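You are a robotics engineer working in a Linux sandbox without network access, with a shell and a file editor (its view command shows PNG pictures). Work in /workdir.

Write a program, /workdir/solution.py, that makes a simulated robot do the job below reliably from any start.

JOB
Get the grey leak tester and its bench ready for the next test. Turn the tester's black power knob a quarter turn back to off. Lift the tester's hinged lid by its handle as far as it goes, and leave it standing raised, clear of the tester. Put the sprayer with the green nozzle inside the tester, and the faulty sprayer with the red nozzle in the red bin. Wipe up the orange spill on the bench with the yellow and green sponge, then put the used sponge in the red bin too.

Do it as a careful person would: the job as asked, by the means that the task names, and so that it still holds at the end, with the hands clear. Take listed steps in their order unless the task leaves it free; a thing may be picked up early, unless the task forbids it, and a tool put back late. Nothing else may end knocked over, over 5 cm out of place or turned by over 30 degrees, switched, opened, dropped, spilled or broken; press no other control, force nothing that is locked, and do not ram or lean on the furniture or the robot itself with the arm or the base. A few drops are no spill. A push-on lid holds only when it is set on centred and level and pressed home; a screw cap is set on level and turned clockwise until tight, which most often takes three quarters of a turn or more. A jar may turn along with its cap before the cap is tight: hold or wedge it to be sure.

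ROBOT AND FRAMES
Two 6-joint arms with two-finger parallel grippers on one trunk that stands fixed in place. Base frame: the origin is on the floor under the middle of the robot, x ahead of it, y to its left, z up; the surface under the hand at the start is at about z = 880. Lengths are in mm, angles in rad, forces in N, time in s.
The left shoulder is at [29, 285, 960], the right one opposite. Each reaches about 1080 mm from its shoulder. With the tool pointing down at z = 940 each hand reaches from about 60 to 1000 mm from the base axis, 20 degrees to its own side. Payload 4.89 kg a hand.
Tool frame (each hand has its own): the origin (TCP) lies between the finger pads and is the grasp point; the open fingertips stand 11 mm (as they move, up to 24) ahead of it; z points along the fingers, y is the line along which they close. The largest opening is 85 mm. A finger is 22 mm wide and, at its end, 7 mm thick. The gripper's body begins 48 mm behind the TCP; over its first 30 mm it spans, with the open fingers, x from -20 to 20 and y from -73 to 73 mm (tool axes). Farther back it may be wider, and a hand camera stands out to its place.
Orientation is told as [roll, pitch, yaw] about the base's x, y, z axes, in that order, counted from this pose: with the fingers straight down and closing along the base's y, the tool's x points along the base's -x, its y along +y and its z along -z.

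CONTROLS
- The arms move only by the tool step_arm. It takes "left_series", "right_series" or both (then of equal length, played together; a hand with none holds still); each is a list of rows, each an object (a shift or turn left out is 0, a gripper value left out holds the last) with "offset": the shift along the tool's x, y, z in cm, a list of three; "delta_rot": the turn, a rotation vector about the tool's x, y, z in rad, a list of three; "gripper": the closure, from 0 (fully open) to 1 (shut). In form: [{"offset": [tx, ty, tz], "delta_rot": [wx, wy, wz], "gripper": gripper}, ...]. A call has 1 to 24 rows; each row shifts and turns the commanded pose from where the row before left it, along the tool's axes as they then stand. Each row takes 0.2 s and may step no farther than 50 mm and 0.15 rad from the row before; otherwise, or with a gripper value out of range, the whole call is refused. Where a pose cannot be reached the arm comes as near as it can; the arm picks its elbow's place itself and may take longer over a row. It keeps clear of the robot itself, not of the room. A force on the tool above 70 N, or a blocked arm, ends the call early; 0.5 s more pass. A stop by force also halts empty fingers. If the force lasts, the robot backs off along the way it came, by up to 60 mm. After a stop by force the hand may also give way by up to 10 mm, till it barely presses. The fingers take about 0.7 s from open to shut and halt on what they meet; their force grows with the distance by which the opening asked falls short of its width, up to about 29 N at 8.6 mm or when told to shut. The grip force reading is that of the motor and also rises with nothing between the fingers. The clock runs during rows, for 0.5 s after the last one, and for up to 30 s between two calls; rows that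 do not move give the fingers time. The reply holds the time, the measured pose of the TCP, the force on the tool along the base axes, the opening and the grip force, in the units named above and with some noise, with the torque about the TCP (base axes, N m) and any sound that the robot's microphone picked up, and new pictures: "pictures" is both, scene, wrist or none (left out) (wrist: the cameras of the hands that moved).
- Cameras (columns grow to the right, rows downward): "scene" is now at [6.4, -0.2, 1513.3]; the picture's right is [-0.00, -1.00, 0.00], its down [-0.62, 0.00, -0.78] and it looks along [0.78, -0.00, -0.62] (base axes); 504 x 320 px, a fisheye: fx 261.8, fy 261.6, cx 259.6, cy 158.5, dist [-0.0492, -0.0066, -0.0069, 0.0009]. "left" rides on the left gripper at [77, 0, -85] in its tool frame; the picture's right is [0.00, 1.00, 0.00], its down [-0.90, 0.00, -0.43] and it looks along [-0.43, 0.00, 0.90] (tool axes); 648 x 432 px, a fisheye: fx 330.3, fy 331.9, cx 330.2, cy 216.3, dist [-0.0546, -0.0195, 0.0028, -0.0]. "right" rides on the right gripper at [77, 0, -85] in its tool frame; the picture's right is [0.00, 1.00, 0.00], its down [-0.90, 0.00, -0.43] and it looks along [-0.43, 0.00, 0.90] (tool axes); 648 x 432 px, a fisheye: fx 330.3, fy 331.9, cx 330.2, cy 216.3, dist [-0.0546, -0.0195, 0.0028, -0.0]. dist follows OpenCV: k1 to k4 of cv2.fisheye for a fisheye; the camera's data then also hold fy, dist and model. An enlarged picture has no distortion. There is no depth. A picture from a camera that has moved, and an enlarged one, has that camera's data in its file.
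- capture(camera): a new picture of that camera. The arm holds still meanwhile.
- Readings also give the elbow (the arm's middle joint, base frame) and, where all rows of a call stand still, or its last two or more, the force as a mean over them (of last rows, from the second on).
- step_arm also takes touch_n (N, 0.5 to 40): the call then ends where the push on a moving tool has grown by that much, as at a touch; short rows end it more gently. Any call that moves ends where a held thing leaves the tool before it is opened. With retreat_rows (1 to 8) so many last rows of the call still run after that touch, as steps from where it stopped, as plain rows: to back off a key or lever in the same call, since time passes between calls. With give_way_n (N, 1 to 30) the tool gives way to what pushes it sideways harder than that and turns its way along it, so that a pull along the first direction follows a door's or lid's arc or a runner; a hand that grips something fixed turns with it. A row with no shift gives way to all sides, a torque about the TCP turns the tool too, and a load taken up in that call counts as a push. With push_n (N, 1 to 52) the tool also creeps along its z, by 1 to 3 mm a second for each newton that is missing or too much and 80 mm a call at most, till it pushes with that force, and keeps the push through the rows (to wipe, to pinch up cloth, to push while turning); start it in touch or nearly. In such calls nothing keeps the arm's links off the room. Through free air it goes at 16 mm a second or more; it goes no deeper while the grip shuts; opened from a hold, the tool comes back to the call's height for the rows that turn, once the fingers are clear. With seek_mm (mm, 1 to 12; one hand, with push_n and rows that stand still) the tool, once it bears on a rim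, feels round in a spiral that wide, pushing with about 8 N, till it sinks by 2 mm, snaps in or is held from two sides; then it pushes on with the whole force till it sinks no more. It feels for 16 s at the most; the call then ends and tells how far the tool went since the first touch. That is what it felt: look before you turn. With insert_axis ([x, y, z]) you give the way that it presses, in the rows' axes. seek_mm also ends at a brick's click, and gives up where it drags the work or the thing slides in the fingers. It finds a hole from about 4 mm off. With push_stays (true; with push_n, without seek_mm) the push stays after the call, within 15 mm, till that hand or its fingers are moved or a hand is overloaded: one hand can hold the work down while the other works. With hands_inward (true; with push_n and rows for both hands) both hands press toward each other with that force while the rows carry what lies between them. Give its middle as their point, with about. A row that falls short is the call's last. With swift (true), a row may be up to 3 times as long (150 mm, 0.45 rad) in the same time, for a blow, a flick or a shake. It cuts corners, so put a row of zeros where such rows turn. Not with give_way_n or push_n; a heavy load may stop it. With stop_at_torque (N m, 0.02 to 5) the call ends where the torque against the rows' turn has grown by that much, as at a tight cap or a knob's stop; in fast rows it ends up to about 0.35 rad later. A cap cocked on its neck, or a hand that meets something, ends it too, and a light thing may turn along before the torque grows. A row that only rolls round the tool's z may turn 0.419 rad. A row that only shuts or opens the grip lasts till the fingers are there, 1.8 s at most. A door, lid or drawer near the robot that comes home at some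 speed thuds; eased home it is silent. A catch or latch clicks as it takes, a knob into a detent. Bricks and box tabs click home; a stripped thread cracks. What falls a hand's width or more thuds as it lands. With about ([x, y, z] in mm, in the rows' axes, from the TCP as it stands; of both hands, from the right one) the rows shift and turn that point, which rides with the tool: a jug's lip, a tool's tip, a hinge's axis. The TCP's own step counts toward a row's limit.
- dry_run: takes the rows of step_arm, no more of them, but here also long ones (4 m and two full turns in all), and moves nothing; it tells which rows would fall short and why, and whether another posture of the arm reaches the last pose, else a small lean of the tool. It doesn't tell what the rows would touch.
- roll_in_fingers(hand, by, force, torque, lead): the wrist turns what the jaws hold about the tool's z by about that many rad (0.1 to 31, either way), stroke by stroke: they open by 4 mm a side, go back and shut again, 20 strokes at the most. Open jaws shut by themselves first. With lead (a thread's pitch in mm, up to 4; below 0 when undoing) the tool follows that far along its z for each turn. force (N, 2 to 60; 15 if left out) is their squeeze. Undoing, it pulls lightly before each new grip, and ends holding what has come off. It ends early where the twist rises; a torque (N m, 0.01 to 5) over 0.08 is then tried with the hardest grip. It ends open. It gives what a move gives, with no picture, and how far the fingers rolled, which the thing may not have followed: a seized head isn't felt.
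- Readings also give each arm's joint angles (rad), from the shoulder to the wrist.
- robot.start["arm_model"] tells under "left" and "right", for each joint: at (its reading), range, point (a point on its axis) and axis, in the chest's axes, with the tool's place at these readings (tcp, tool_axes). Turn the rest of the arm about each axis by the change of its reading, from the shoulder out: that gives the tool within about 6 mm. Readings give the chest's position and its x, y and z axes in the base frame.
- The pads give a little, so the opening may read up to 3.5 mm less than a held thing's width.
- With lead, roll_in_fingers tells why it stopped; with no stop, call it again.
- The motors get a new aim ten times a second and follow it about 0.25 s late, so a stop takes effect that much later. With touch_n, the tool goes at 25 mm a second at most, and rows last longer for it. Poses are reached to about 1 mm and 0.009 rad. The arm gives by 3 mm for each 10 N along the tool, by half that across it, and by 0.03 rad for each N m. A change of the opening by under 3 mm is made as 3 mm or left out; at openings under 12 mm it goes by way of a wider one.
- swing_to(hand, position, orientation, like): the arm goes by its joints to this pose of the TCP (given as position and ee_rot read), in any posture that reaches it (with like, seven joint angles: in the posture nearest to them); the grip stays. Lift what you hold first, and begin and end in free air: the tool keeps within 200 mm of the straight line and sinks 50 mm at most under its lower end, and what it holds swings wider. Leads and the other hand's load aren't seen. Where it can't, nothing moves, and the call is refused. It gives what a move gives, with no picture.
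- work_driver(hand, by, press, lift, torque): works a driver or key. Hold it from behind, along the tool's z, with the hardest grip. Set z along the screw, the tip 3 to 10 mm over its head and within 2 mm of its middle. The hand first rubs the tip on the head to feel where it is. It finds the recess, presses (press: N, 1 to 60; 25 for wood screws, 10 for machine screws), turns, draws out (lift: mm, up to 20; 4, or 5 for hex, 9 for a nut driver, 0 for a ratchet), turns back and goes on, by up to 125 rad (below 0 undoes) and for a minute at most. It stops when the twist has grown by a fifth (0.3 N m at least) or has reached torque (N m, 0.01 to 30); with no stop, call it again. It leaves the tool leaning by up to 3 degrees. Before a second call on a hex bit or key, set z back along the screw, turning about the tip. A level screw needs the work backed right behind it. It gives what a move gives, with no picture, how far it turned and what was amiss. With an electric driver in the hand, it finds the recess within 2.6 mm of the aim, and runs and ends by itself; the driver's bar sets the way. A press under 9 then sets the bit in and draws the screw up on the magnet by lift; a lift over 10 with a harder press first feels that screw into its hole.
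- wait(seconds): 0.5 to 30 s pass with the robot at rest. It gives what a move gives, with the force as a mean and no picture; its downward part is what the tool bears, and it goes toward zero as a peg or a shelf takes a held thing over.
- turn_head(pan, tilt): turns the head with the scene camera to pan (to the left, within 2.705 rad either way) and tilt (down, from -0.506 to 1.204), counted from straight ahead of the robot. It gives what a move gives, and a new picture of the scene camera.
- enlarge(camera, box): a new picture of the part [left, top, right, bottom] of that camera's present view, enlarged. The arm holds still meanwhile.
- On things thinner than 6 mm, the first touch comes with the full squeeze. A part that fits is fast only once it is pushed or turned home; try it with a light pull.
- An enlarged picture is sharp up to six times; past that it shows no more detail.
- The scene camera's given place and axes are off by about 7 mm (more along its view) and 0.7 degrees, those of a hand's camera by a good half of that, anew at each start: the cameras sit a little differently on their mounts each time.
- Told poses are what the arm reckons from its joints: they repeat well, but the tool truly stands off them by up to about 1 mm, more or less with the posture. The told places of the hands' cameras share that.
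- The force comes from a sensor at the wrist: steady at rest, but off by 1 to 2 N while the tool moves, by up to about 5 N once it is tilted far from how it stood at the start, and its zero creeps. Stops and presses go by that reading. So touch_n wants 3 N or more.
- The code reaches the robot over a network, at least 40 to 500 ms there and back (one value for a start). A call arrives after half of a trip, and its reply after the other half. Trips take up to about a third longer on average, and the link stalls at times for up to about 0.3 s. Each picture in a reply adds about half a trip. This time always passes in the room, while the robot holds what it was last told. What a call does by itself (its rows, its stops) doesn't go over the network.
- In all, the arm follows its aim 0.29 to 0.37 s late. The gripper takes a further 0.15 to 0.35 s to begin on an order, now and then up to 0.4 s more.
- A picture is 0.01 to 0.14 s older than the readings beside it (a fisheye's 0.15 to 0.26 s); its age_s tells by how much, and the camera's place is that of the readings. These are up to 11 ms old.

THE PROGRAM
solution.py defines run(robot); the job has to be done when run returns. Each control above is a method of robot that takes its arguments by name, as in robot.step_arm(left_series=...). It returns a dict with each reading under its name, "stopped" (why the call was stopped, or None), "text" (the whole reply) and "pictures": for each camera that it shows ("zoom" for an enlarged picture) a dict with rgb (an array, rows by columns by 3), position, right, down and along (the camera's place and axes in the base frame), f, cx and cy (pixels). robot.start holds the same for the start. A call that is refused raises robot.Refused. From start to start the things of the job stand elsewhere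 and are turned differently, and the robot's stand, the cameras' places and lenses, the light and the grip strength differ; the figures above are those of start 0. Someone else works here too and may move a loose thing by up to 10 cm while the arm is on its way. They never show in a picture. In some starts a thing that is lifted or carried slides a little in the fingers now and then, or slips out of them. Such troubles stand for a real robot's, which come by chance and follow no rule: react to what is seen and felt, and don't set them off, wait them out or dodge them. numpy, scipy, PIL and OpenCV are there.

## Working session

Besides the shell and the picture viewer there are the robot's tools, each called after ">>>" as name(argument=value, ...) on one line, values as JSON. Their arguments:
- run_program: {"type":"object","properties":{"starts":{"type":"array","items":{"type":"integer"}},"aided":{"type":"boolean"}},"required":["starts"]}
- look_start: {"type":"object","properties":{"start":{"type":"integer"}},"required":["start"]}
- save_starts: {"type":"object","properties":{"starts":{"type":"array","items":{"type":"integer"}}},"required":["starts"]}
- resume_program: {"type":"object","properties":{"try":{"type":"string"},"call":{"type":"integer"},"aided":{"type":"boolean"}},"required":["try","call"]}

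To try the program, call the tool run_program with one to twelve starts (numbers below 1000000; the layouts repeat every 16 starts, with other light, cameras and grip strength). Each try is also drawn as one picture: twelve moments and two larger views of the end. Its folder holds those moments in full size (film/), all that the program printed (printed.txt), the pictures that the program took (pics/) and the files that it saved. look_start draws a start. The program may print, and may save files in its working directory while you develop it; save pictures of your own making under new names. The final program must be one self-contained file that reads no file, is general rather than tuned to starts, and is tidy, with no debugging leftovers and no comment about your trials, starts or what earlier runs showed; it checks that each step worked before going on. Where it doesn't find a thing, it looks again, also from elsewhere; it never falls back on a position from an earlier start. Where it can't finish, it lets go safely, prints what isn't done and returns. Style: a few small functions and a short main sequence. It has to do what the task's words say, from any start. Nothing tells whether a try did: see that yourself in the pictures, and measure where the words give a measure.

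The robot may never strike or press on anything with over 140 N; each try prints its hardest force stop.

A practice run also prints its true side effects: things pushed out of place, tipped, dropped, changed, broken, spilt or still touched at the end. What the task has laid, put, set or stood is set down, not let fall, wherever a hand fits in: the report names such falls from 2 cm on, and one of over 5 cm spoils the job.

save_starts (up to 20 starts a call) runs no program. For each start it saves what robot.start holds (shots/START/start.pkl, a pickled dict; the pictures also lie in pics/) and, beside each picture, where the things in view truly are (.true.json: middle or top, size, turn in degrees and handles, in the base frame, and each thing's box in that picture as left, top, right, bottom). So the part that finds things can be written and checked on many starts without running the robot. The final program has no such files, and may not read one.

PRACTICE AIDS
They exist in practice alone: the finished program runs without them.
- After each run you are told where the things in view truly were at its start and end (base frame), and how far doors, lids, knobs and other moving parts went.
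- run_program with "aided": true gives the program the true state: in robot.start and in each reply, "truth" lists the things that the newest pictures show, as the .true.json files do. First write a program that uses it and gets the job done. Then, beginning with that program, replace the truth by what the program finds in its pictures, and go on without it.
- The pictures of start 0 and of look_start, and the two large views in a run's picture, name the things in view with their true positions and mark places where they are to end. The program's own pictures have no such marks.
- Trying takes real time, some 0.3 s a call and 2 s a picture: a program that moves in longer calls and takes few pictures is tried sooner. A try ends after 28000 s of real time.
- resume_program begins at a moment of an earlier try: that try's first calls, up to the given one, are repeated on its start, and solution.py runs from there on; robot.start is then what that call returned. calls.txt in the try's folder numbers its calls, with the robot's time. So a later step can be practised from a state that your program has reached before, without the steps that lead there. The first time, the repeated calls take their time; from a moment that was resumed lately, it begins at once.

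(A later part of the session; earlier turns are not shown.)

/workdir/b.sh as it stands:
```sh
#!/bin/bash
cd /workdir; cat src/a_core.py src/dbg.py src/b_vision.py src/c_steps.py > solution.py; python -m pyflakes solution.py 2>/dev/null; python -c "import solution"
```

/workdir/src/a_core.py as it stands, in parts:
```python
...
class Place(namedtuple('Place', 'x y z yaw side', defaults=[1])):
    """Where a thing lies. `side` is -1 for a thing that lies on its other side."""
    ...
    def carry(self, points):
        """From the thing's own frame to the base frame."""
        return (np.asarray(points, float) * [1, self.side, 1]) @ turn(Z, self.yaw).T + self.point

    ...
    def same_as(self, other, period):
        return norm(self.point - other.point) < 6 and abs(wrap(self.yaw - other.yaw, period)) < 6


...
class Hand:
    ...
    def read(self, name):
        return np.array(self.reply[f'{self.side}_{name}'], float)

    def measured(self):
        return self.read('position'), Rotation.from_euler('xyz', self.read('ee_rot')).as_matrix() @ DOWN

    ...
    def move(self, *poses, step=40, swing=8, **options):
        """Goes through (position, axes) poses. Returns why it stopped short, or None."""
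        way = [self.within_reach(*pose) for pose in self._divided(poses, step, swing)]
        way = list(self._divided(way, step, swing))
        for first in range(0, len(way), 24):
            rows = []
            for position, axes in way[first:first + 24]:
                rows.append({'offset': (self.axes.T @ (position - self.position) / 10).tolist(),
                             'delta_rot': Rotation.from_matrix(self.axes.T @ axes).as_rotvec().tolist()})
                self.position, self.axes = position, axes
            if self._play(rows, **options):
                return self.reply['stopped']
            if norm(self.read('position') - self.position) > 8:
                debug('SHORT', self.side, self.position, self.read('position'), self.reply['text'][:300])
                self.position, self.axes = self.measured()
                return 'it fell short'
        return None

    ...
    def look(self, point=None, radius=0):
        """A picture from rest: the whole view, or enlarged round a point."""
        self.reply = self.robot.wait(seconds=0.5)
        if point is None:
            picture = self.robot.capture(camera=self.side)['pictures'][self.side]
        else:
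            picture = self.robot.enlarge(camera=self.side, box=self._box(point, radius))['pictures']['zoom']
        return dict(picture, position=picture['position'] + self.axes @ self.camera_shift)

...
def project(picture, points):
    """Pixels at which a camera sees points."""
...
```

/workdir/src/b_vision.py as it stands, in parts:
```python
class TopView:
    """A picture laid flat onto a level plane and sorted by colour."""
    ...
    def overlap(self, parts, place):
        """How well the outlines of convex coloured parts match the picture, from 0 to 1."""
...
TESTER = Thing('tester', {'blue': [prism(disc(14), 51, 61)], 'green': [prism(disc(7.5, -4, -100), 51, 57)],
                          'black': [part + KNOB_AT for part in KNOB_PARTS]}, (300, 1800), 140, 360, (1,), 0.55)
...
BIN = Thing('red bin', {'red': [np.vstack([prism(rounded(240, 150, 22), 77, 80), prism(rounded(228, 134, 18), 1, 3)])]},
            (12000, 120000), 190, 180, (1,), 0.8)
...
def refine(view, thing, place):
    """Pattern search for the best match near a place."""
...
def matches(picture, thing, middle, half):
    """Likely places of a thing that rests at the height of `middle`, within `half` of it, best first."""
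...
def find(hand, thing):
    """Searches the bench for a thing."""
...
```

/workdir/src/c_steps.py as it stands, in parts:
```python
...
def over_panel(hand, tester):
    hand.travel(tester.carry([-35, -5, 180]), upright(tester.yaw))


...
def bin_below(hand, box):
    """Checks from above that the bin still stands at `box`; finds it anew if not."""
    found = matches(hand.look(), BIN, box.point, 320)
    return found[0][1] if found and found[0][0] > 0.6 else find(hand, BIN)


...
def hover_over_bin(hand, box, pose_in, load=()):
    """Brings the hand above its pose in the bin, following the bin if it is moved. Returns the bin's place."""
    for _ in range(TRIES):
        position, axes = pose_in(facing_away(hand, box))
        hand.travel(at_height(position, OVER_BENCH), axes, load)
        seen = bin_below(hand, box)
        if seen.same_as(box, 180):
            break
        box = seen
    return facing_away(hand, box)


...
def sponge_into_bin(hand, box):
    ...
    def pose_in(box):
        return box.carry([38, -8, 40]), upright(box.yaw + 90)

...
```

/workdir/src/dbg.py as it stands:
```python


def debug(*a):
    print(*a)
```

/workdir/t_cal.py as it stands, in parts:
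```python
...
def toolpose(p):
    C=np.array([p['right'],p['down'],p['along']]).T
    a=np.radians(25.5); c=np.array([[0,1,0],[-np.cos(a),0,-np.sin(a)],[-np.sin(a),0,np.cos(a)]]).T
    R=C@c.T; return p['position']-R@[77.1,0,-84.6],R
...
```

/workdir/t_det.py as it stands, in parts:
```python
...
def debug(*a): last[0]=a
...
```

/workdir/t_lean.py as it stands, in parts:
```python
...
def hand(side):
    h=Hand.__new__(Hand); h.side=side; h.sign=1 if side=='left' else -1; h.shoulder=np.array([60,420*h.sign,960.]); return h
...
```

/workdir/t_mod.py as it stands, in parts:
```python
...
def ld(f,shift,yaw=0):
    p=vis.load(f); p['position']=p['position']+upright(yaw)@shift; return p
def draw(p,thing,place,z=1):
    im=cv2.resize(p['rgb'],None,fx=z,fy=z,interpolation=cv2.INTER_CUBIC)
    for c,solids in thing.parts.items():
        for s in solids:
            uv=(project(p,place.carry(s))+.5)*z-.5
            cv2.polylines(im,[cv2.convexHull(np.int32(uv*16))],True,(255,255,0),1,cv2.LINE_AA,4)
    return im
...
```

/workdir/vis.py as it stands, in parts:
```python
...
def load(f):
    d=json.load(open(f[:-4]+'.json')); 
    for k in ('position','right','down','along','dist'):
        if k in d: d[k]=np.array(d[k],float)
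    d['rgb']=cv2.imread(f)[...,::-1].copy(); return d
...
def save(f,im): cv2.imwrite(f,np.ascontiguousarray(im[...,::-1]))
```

```bash
cd /workdir && cat t_mod.py | head -30; cat t_cal.py | head -20; grep -h "calibrate left" runs/014_start*/printed.txt; ls runs/014_start{18,19,21,27}/pics/02*zoom.png runs/014_start{18,19,21,27}/pics/04*zoom.png
```

```text
import sys
import vis
for f in ('a_core','dbg','b_vision'): exec(open(f'src/{f}.py').read())
def ld(f,shift,yaw=0):
    p=vis.load(f); p['position']=p['position']+upright(yaw)@shift; return p
def draw(p,thing,place,z=1):
    im=cv2.resize(p['rgb'],None,fx=z,fy=z,interpolation=cv2.INTER_CUBIC)
    for c,solids in thing.parts.items():
        for s in solids:
            uv=(project(p,place.carry(s))+.5)*z-.5
            cv2.polylines(im,[cv2.convexHull(np.int32(uv*16))],True,(255,255,0),1,cv2.LINE_AA,4)
    return im
if __name__=='__main__':
    sh=np.array([2.8,4.1,4.3])
    a=ld('runs/012_start0/pics/027_zoom.png',sh); b=ld('runs/012_start0/pics/044_zoom.png',sh); c=ld('runs/002_start0/pics/005_zoom.png',sh)
    T=Place(598,260,880,0)
    print(matches(a,TESTER,T.point,210)); print(matches(b,KNOB,T.carry(KNOB_AT),75))
    A=draw(a,TESTER,T,3)[800:1250,300:1596]
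    vis.save('v/a.png',np.vstack([A,np.hstack([draw(b,KNOB,T.offset(0,75,0,90))[200:648],draw(c,KNOB,T.offset(0,75,0,0))[-448:]])]))
import sys; exec(open('src/a_core.py').read()); exec(open('src/dbg.py').read())
import vis
def toolpose(p):
    C=np.array([p['right'],p['down'],p['along']]).T
    a=np.radians(25.5); c=np.array([[0,1,0],[-np.cos(a),0,-np.sin(a)],[-np.sin(a),0,np.cos(a)]]).T
    R=C@c.T; return p['position']-R@[77.1,0,-84.6],R
class H(Hand):
    def __init__(s,p): s.p=p; s.side='x'; s.calibrated=False
    def look(s): return s.p
    def measured(s): return toolpose(s.p)
if __name__=='__main__':
  for f in ['runs/007_start0/pics/003_left.png','runs/007_start0/pics/013_right.png','runs/007_start0/pics/016_right.png','runs/002_start0/pics/008_left.png']:
    h=H(vis.load(f)); h.calibrate()
  h=H(vis.load('runs/007_start0/pics/003_left.png')); h.calibrate()
  z=vis.load('runs/007_start0/pics/004_zoom.png'); z['position']=z['position']+toolpose(z)[1]@h.camera_shift
  l4=vis.load('runs/002_start0/pics/004_left.png'); l4['position']=l4['position']+toolpose(l4)[1]@h.camera_shift
  a=vis.ortho(z,894,385,470,215,325,8,10); b=vis.ortho(l4,936,555,640,230,360,8,10)
  vis.save('v/a.png',np.hstack([a,b]))
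calibrate left [ 5.76 -4.12  0.25] [ 0.29 -0.3  -0.03 -0.02]
calibrate left [-0.11  1.93  9.42] [ 0.09 -0.09  0.01 -0.02]
calibrate left [-3.8   3.45  0.52] [ 0.38 -0.37 -0.01 -0.02]
calibrate left [-3.08  3.97 -4.41] [-0.75  0.74  0.03  0.03]
runs/014_start18/pics/026_zoom.png
runs/014_start18/pics/043_zoom.png
runs/014_start19/pics/026_zoom.png
runs/014_start19/pics/042_zoom.png
runs/014_start21/pics/026_zoom.png
runs/014_start21/pics/042_zoom.png
runs/014_start27/pics/027_zoom.png
runs/014_start27/pics/044_zoom.png
```

```bash
cd /workdir && cat > t_test.py <<'EOF'
from t_mod import *
D={18:((498,310),[5.76,-4.12,.25],'026'),19:((698,260),[-.11,1.93,9.42],'026'),21:((598,310),[-3.8,3.45,.52],'026'),27:((698,310),[-3.08,3.97,-4.41],'027')}
ims=[]
for s,(xy,sh,n) in D.items():
    p=ld(f'runs/014_start{s}/pics/{n}_zoom.png',np.array(sh)); T=Place(*xy,880,0)
    m=matches(p,TESTER,T.point,210)
    c=(project(p,T.carry([0,-20,55]))*3).astype(int)
    ims.append(draw(p,TESTER,T,3)[c[1]-190:c[1]+190,150:1794])
vis.save('v/a.png',np.vstack(ims))
EOF
python t_test.py
```

```text
match tester 210 [0.85] [499.7, 310.3, 880.0, -1.1, 1.0]
match tester 210 [0.86] [699.5, 261.1, 880.0, 0.0, 1.0]
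match tester 210 [0.86] [595.8, 309.5, 880.0, -1.1, 1.0]
match tester 210 [0.83] [697.5, 309.0, 880.0, 0.0, 1.0]
```

View /workdir/v/a.png

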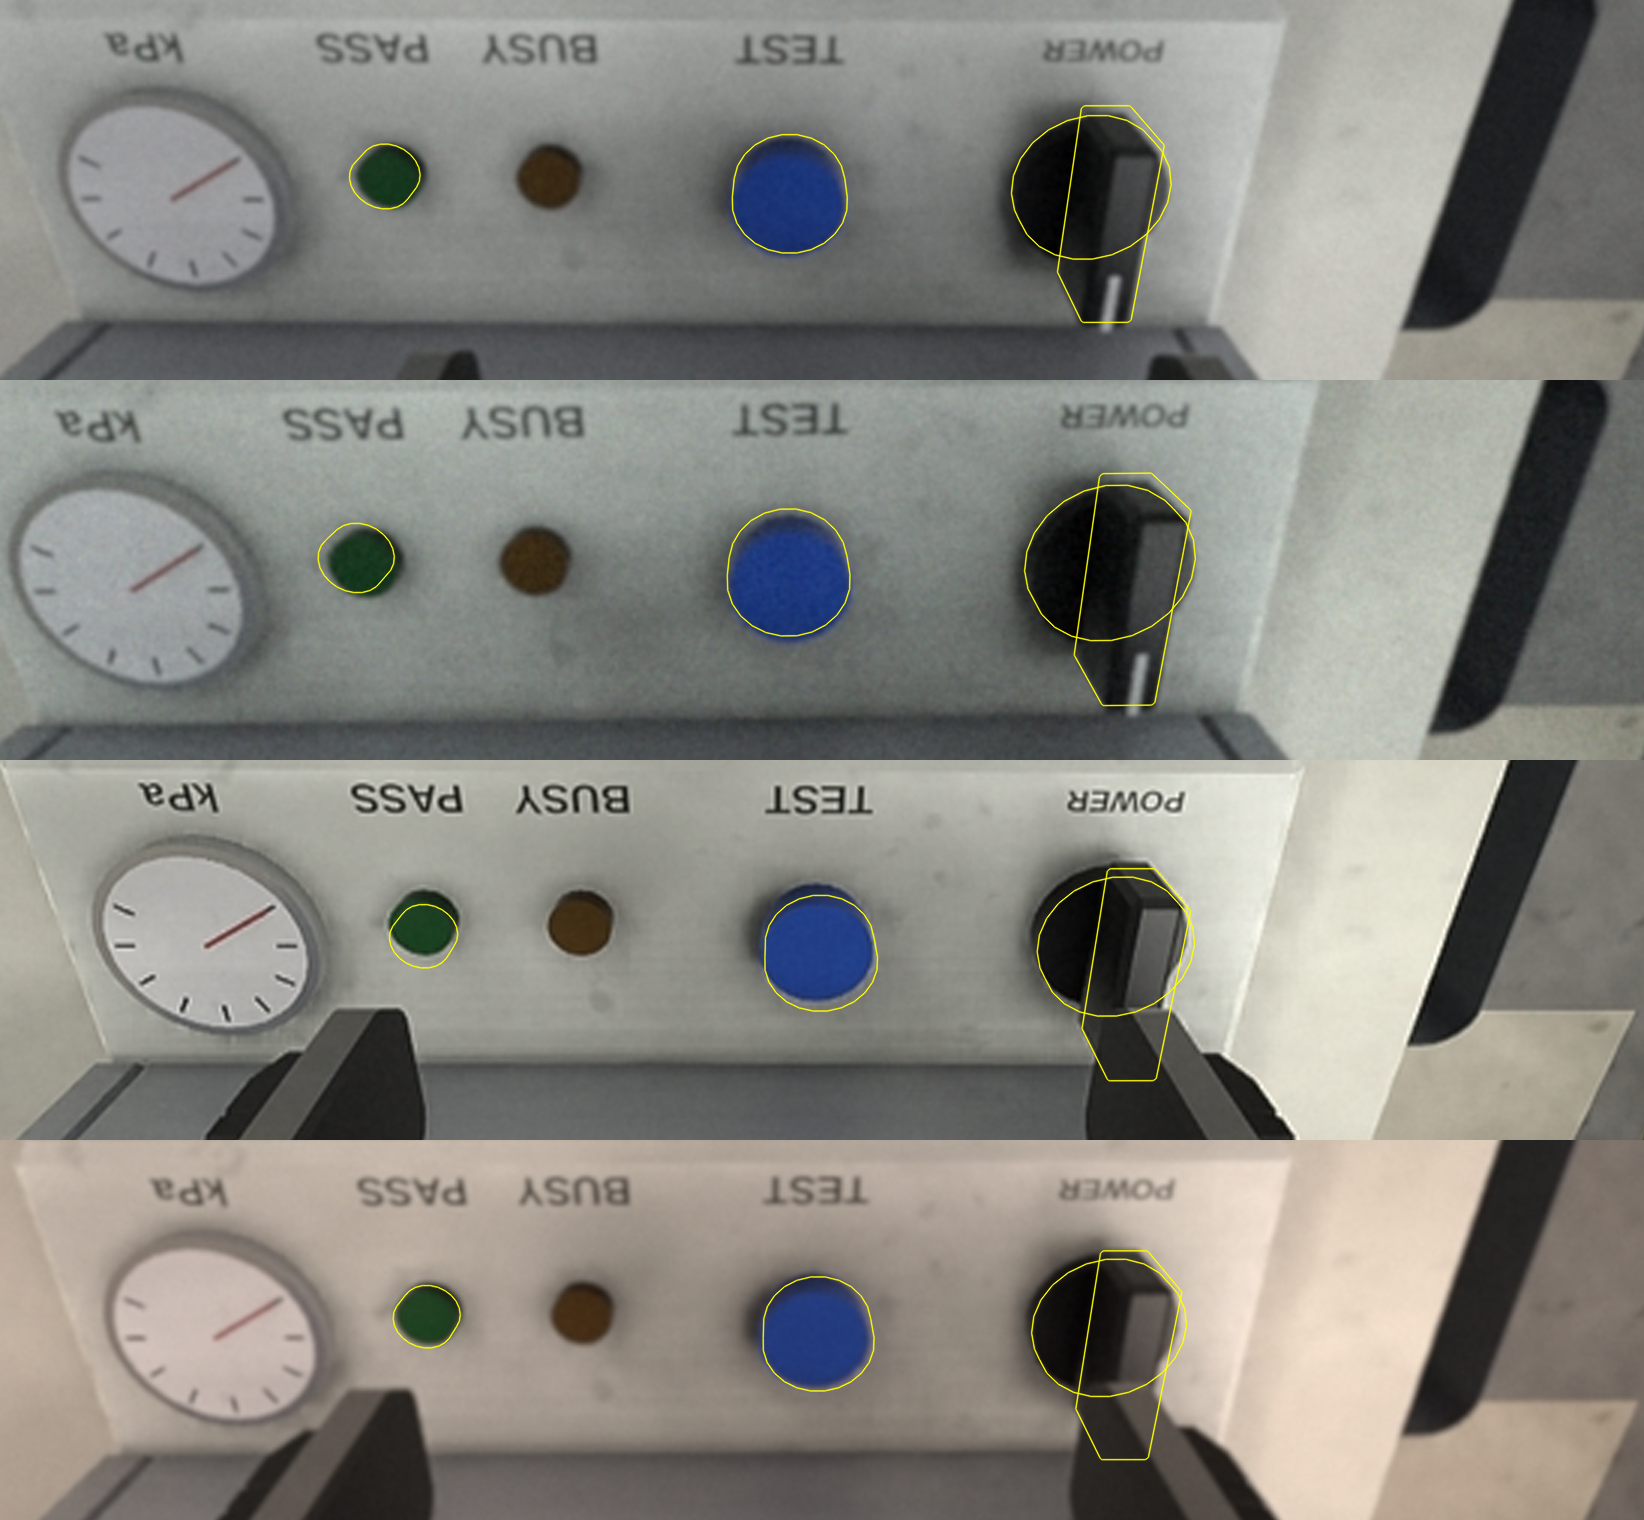

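```bash
cd /workdir && cat > t_bin.py <<'EOF'
from t_mod import *
from t_cal import toolpose
def ld2(f,shift):
    p=vis.load(f); p['position']=p['position']+toolpose(p)[1]@shift; return p
import glob
def check(p,box):
    view=TopView(p,box.point+60*Z,230,1.7)
    view.open&=~view.masks['pale']&~view.masks['sponge']
    m,pl=refine(view,BIN,box)
    return round(view.overlap(BIN.parts,box),2),round(m,2),np.round(pl[:4],1).tolist()
if __name__=='__main__':
  for run,sh,B,fs in (('014_start27',[-2.44,-.38,12.86],(932,-104),(131,134,138,141,145,155,195,198,202)),('013_start0',[-1.27,2.86,.31],(834,-150.6),(140,149,191,201)),('014_start19',[4.1,6.34,2.17],(939,-153),None)):
    if fs is None: fs=[int(f.split('/')[-1][:3]) for f in sorted(glob.glob(f'runs/{run}/pics/*right.png'))][-12:]
    for n in fs:
        p=ld2(f'runs/{run}/pics/{n:03d}_right.png',np.array(sh))
        print(run,n,p['position'].round(),check(p,Place(*B,880,0)),'| moved',check(p,Place(B[0]+20,B[1],880,0)),check(p,Place(B[0],B[1]+70,880,0)))
EOF
python t_bin.py
```

```text
014_start27 131 [ 838. -166. 1096.] (0.91, 0.93, [935.4, -102.3, 880.0, 0.0]) | moved (0.87, 0.92, [935.8, -102.3, 880.0, 0.0]) (0.64, 0.93, [935.4, -102.0, 880.0, 0.0])
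014_start27 134 [1009. -169. 1091.] (0.9, 0.91, [942.2, -104.0, 880.0, -1.6]) | moved (0.91, 0.91, [941.0, -110.8, 880.0, 6.4]) (0.57, 0.92, [940.5, -102.0, 880.0, 0.0])
014_start27 138 [ 814.  -79. 1081.] (0.92, 0.94, [935.4, -100.6, 880.0, -0.5]) | moved (0.87, 0.94, [935.0, -100.6, 880.0, -0.5]) (0.4, 0.94, [935.4, -100.3, 880.0, -0.5])
014_start27 141 [ 839. -163. 1096.] (0.91, 0.93, [936.2, -102.3, 880.0, 0.0]) | moved (0.87, 0.92, [935.8, -102.3, 880.0, 0.0]) (0.64, 0.93, [936.2, -102.0, 880.0, 0.0])
014_start27 145 [1010. -169. 1092.] (0.89, 0.91, [940.5, -102.3, 880.0, 0.0]) | moved (0.9, 0.91, [951.2, -104.0, 880.0, -22.0]) (0.57, 0.91, [940.5, -110.5, 880.0, 0.0])
014_start27 155 [ 898. -166. 1140.] (0.92, 0.98, [934.6, -93.8, 880.0, -3.8]) | moved (0.89, 0.97, [934.2, -93.8, 880.0, -3.8]) (0.73, 0.98, [934.6, -93.5, 880.0, -3.8])
014_start27 195 [ 941. -187. 1082.] (0.91, 0.96, [934.6, -93.8, 880.0, -3.2]) | moved (0.86, 0.96, [935.0, -93.8, 880.0, -3.2]) (0.7, 0.96, [934.6, -94.3, 880.0, -3.2])
014_start27 198 [ 955.  -28. 1115.] (0.91, 0.97, [934.6, -90.4, 880.0, -3.2]) | moved (0.91, 0.97, [934.2, -90.4, 880.0, -3.2]) (0.71, 0.97, [933.7, -90.1, 880.0, -3.8])
014_start27 202 [ 957. -187. 1079.] (0.93, 0.97, [935.4, -93.8, 880.0, -3.2]) | moved (0.9, 0.97, [935.0, -93.8, 880.0, -3.2]) (0.75, 0.97, [935.4, -93.5, 880.0, -3.2])
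013_start0 140 [ 736. -216. 1107.] (0.93, 0.95, [833.2, -154.0, 880.0, 0.0]) | moved (0.88, 0.95, [835.3, -152.3, 880.0, 0.0]) (0.61, 0.95, [834.8, -153.7, 880.0, 0.0])
013_start0 149 [ 801. -227. 1165.] (0.97, 0.97, [836.6, -152.3, 880.0, 0.0]) | moved (0.93, 0.97, [837.0, -152.3, 880.0, 0.0]) (0.71, 0.97, [836.6, -152.0, 880.0, 0.0])
013_start0 191 [ 871. -234. 1111.] (0.93, 0.96, [837.4, -153.2, 880.0, 0.0]) | moved (0.89, 0.96, [837.8, -153.2, 880.0, 0.0]) (0.65, 0.96, [837.4, -153.7, 880.0, 0.0])
013_start0 201 [ 802. -227. 1163.] (0.96, 0.96, [836.6, -152.3, 880.0, 0.0]) | moved (0.91, 0.97, [836.2, -152.3, 880.0, 0.0]) (0.69, 0.96, [836.6, -152.0, 880.0, 0.0])
014_start19 130 [ 837. -222. 1104.] (0.94, 0.95, [935.6, -152.2, 880.0, 0.0]) | moved (0.87, 0.95, [935.2, -152.2, 880.0, 0.0]) (0.65, 0.95, [933.9, -153.5, 880.0, 0.0])
014_start19 139 [ 887. -239. 1155.] (0.96, 0.97, [939.0, -151.3, 880.0, -1.1]) | moved (0.93, 0.97, [940.3, -151.3, 880.0, -1.1]) (0.72, 0.97, [939.0, -151.0, 880.0, -1.1])
014_start19 141 [ 887. -239. 1155.] (0.96, 0.97, [939.0, -151.3, 880.0, -1.1]) | moved (0.93, 0.97, [940.3, -151.3, 880.0, -1.1]) (0.72, 0.97, [939.0, -151.0, 880.0, -1.1])
014_start19 145 [ 261. -194. 1405.] (0.97, 0.97, [943.2, -153.0, 880.0, -1.6]) | moved (0.94, 0.97, [942.8, -153.0, 880.0, -1.6]) (0.67, 0.97, [943.2, -152.7, 880.0, -1.1])
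014_start19 152 [ 261. -193. 1405.] (0.96, 0.97, [943.2, -153.0, 880.0, -1.6]) | moved (0.94, 0.97, [942.8, -153.0, 880.0, -1.1]) (0.67, 0.97, [943.2, -152.7, 880.0, -1.1])
014_start19 179 [ 941. -250. 1097.] (0.96, 0.96, [939.8, -151.3, 880.0, -1.1]) | moved (0.89, 0.96, [939.4, -151.3, 880.0, -1.1]) (0.71, 0.96, [939.8, -151.0, 880.0, -1.1])
014_start19 183 [ 965.  -88. 1127.] (0.95, 0.97, [940.7, -148.8, 880.0, -0.5]) | moved (0.94, 0.97, [940.3, -147.9, 880.0, -1.1]) (0.71, 0.97, [939.0, -147.6, 880.0, -1.1])
014_start19 186 [ 941. -248. 1096.] (0.95, 0.96, [940.7, -151.3, 880.0, 0.0]) | moved (0.89, 0.96, [940.3, -151.3, 880.0, 0.0]) (0.71, 0.96, [940.7, -151.0, 880.0, 0.0])
014_start19 189 [ 966.  -91. 1127.] (0.95, 0.97, [939.0, -148.8, 880.0, -0.5]) | moved (0.95, 0.97, [938.6, -148.8, 880.0, -0.5]) (0.7, 0.97, [939.0, -148.4, 880.0, -0.5])
014_start19 193 [ 944. -248. 1097.] (0.96, 0.96, [940.7, -151.3, 880.0, 0.0]) | moved (0.9, 0.96, [940.3, -151.3, 880.0, 0.0]) (0.7, 0.96, [940.7, -151.0, 880.0, 0.0])
014_start19 203 [ 872. -221. 1155.] (0.64, 0.95, [928.8, -91.8, 880.0, 24.7]) | moved (0.59, 0.95, [928.4, -91.8, 880.0, 24.7]) (0.87, 0.95, [928.8, -91.5, 880.0, 24.7])
014_start19 205 [ 872. -221. 1155.] (0.64, 0.95, [928.8, -91.8, 880.0, 24.7]) | moved (0.59, 0.95, [928.4, -91.8, 880.0, 24.7]) (0.87, 0.95, [928.8, -91.5, 880.0, 24.7])
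```

```bash
cd /workdir && python - <<'EOF'
def sub(path, old, new):
    s=open(path).read(); assert s.count(old)==1,(path,old,s.count(old)); open(path,'w').write(s.replace(old,new))
A,B,C='src/a_core.py','src/b_vision.py','src/c_steps.py'
sub(A,'''        self.reply = self.robot.wait(seconds=0.5)
''','''        self.reply = self.robot.wait(seconds=0.5)
        self.position, self.axes = self.measured()
''')
sub(A,"self.position) > 8:","self.position) > 14:")
sub(C,"tester.carry([-35, -5, 180])","tester.carry([-22, 0, 180])")
sub(C,'''    """Checks from above that the bin still stands at `box`; finds it anew if not."""
    found = matches(hand.look(), BIN, box.point, 320)
    return found[0][1] if found and found[0][0] > 0.6 else find(hand, BIN)
''','''    """Measures the bin from above, past what the hand holds; searches for it if it is no longer near `box`."""
    view = TopView(hand.look(), box.point + 60 * Z, 230, 1.7)
    view.open &= ~view.masks['pale'] & ~view.masks['sponge']
    match, seen = refine(view, BIN, box)
    debug('bin below', round(match, 2), np.round(seen, 1))
    return seen if match > 0.86 else find(hand, BIN)
''')
sub(C,'''        seen = bin_below(hand, box)
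        if seen.same_as(box, 180):
            break
        box = seen
''','''        expected, box = box, bin_below(hand, box)
        if box.same_as(expected, 180):
            break
''')
sub(C,"box.carry([38, -8, 40])","box.carry([32, -8, 40])")
EOF
./b.sh
```

```text
(no output)
```

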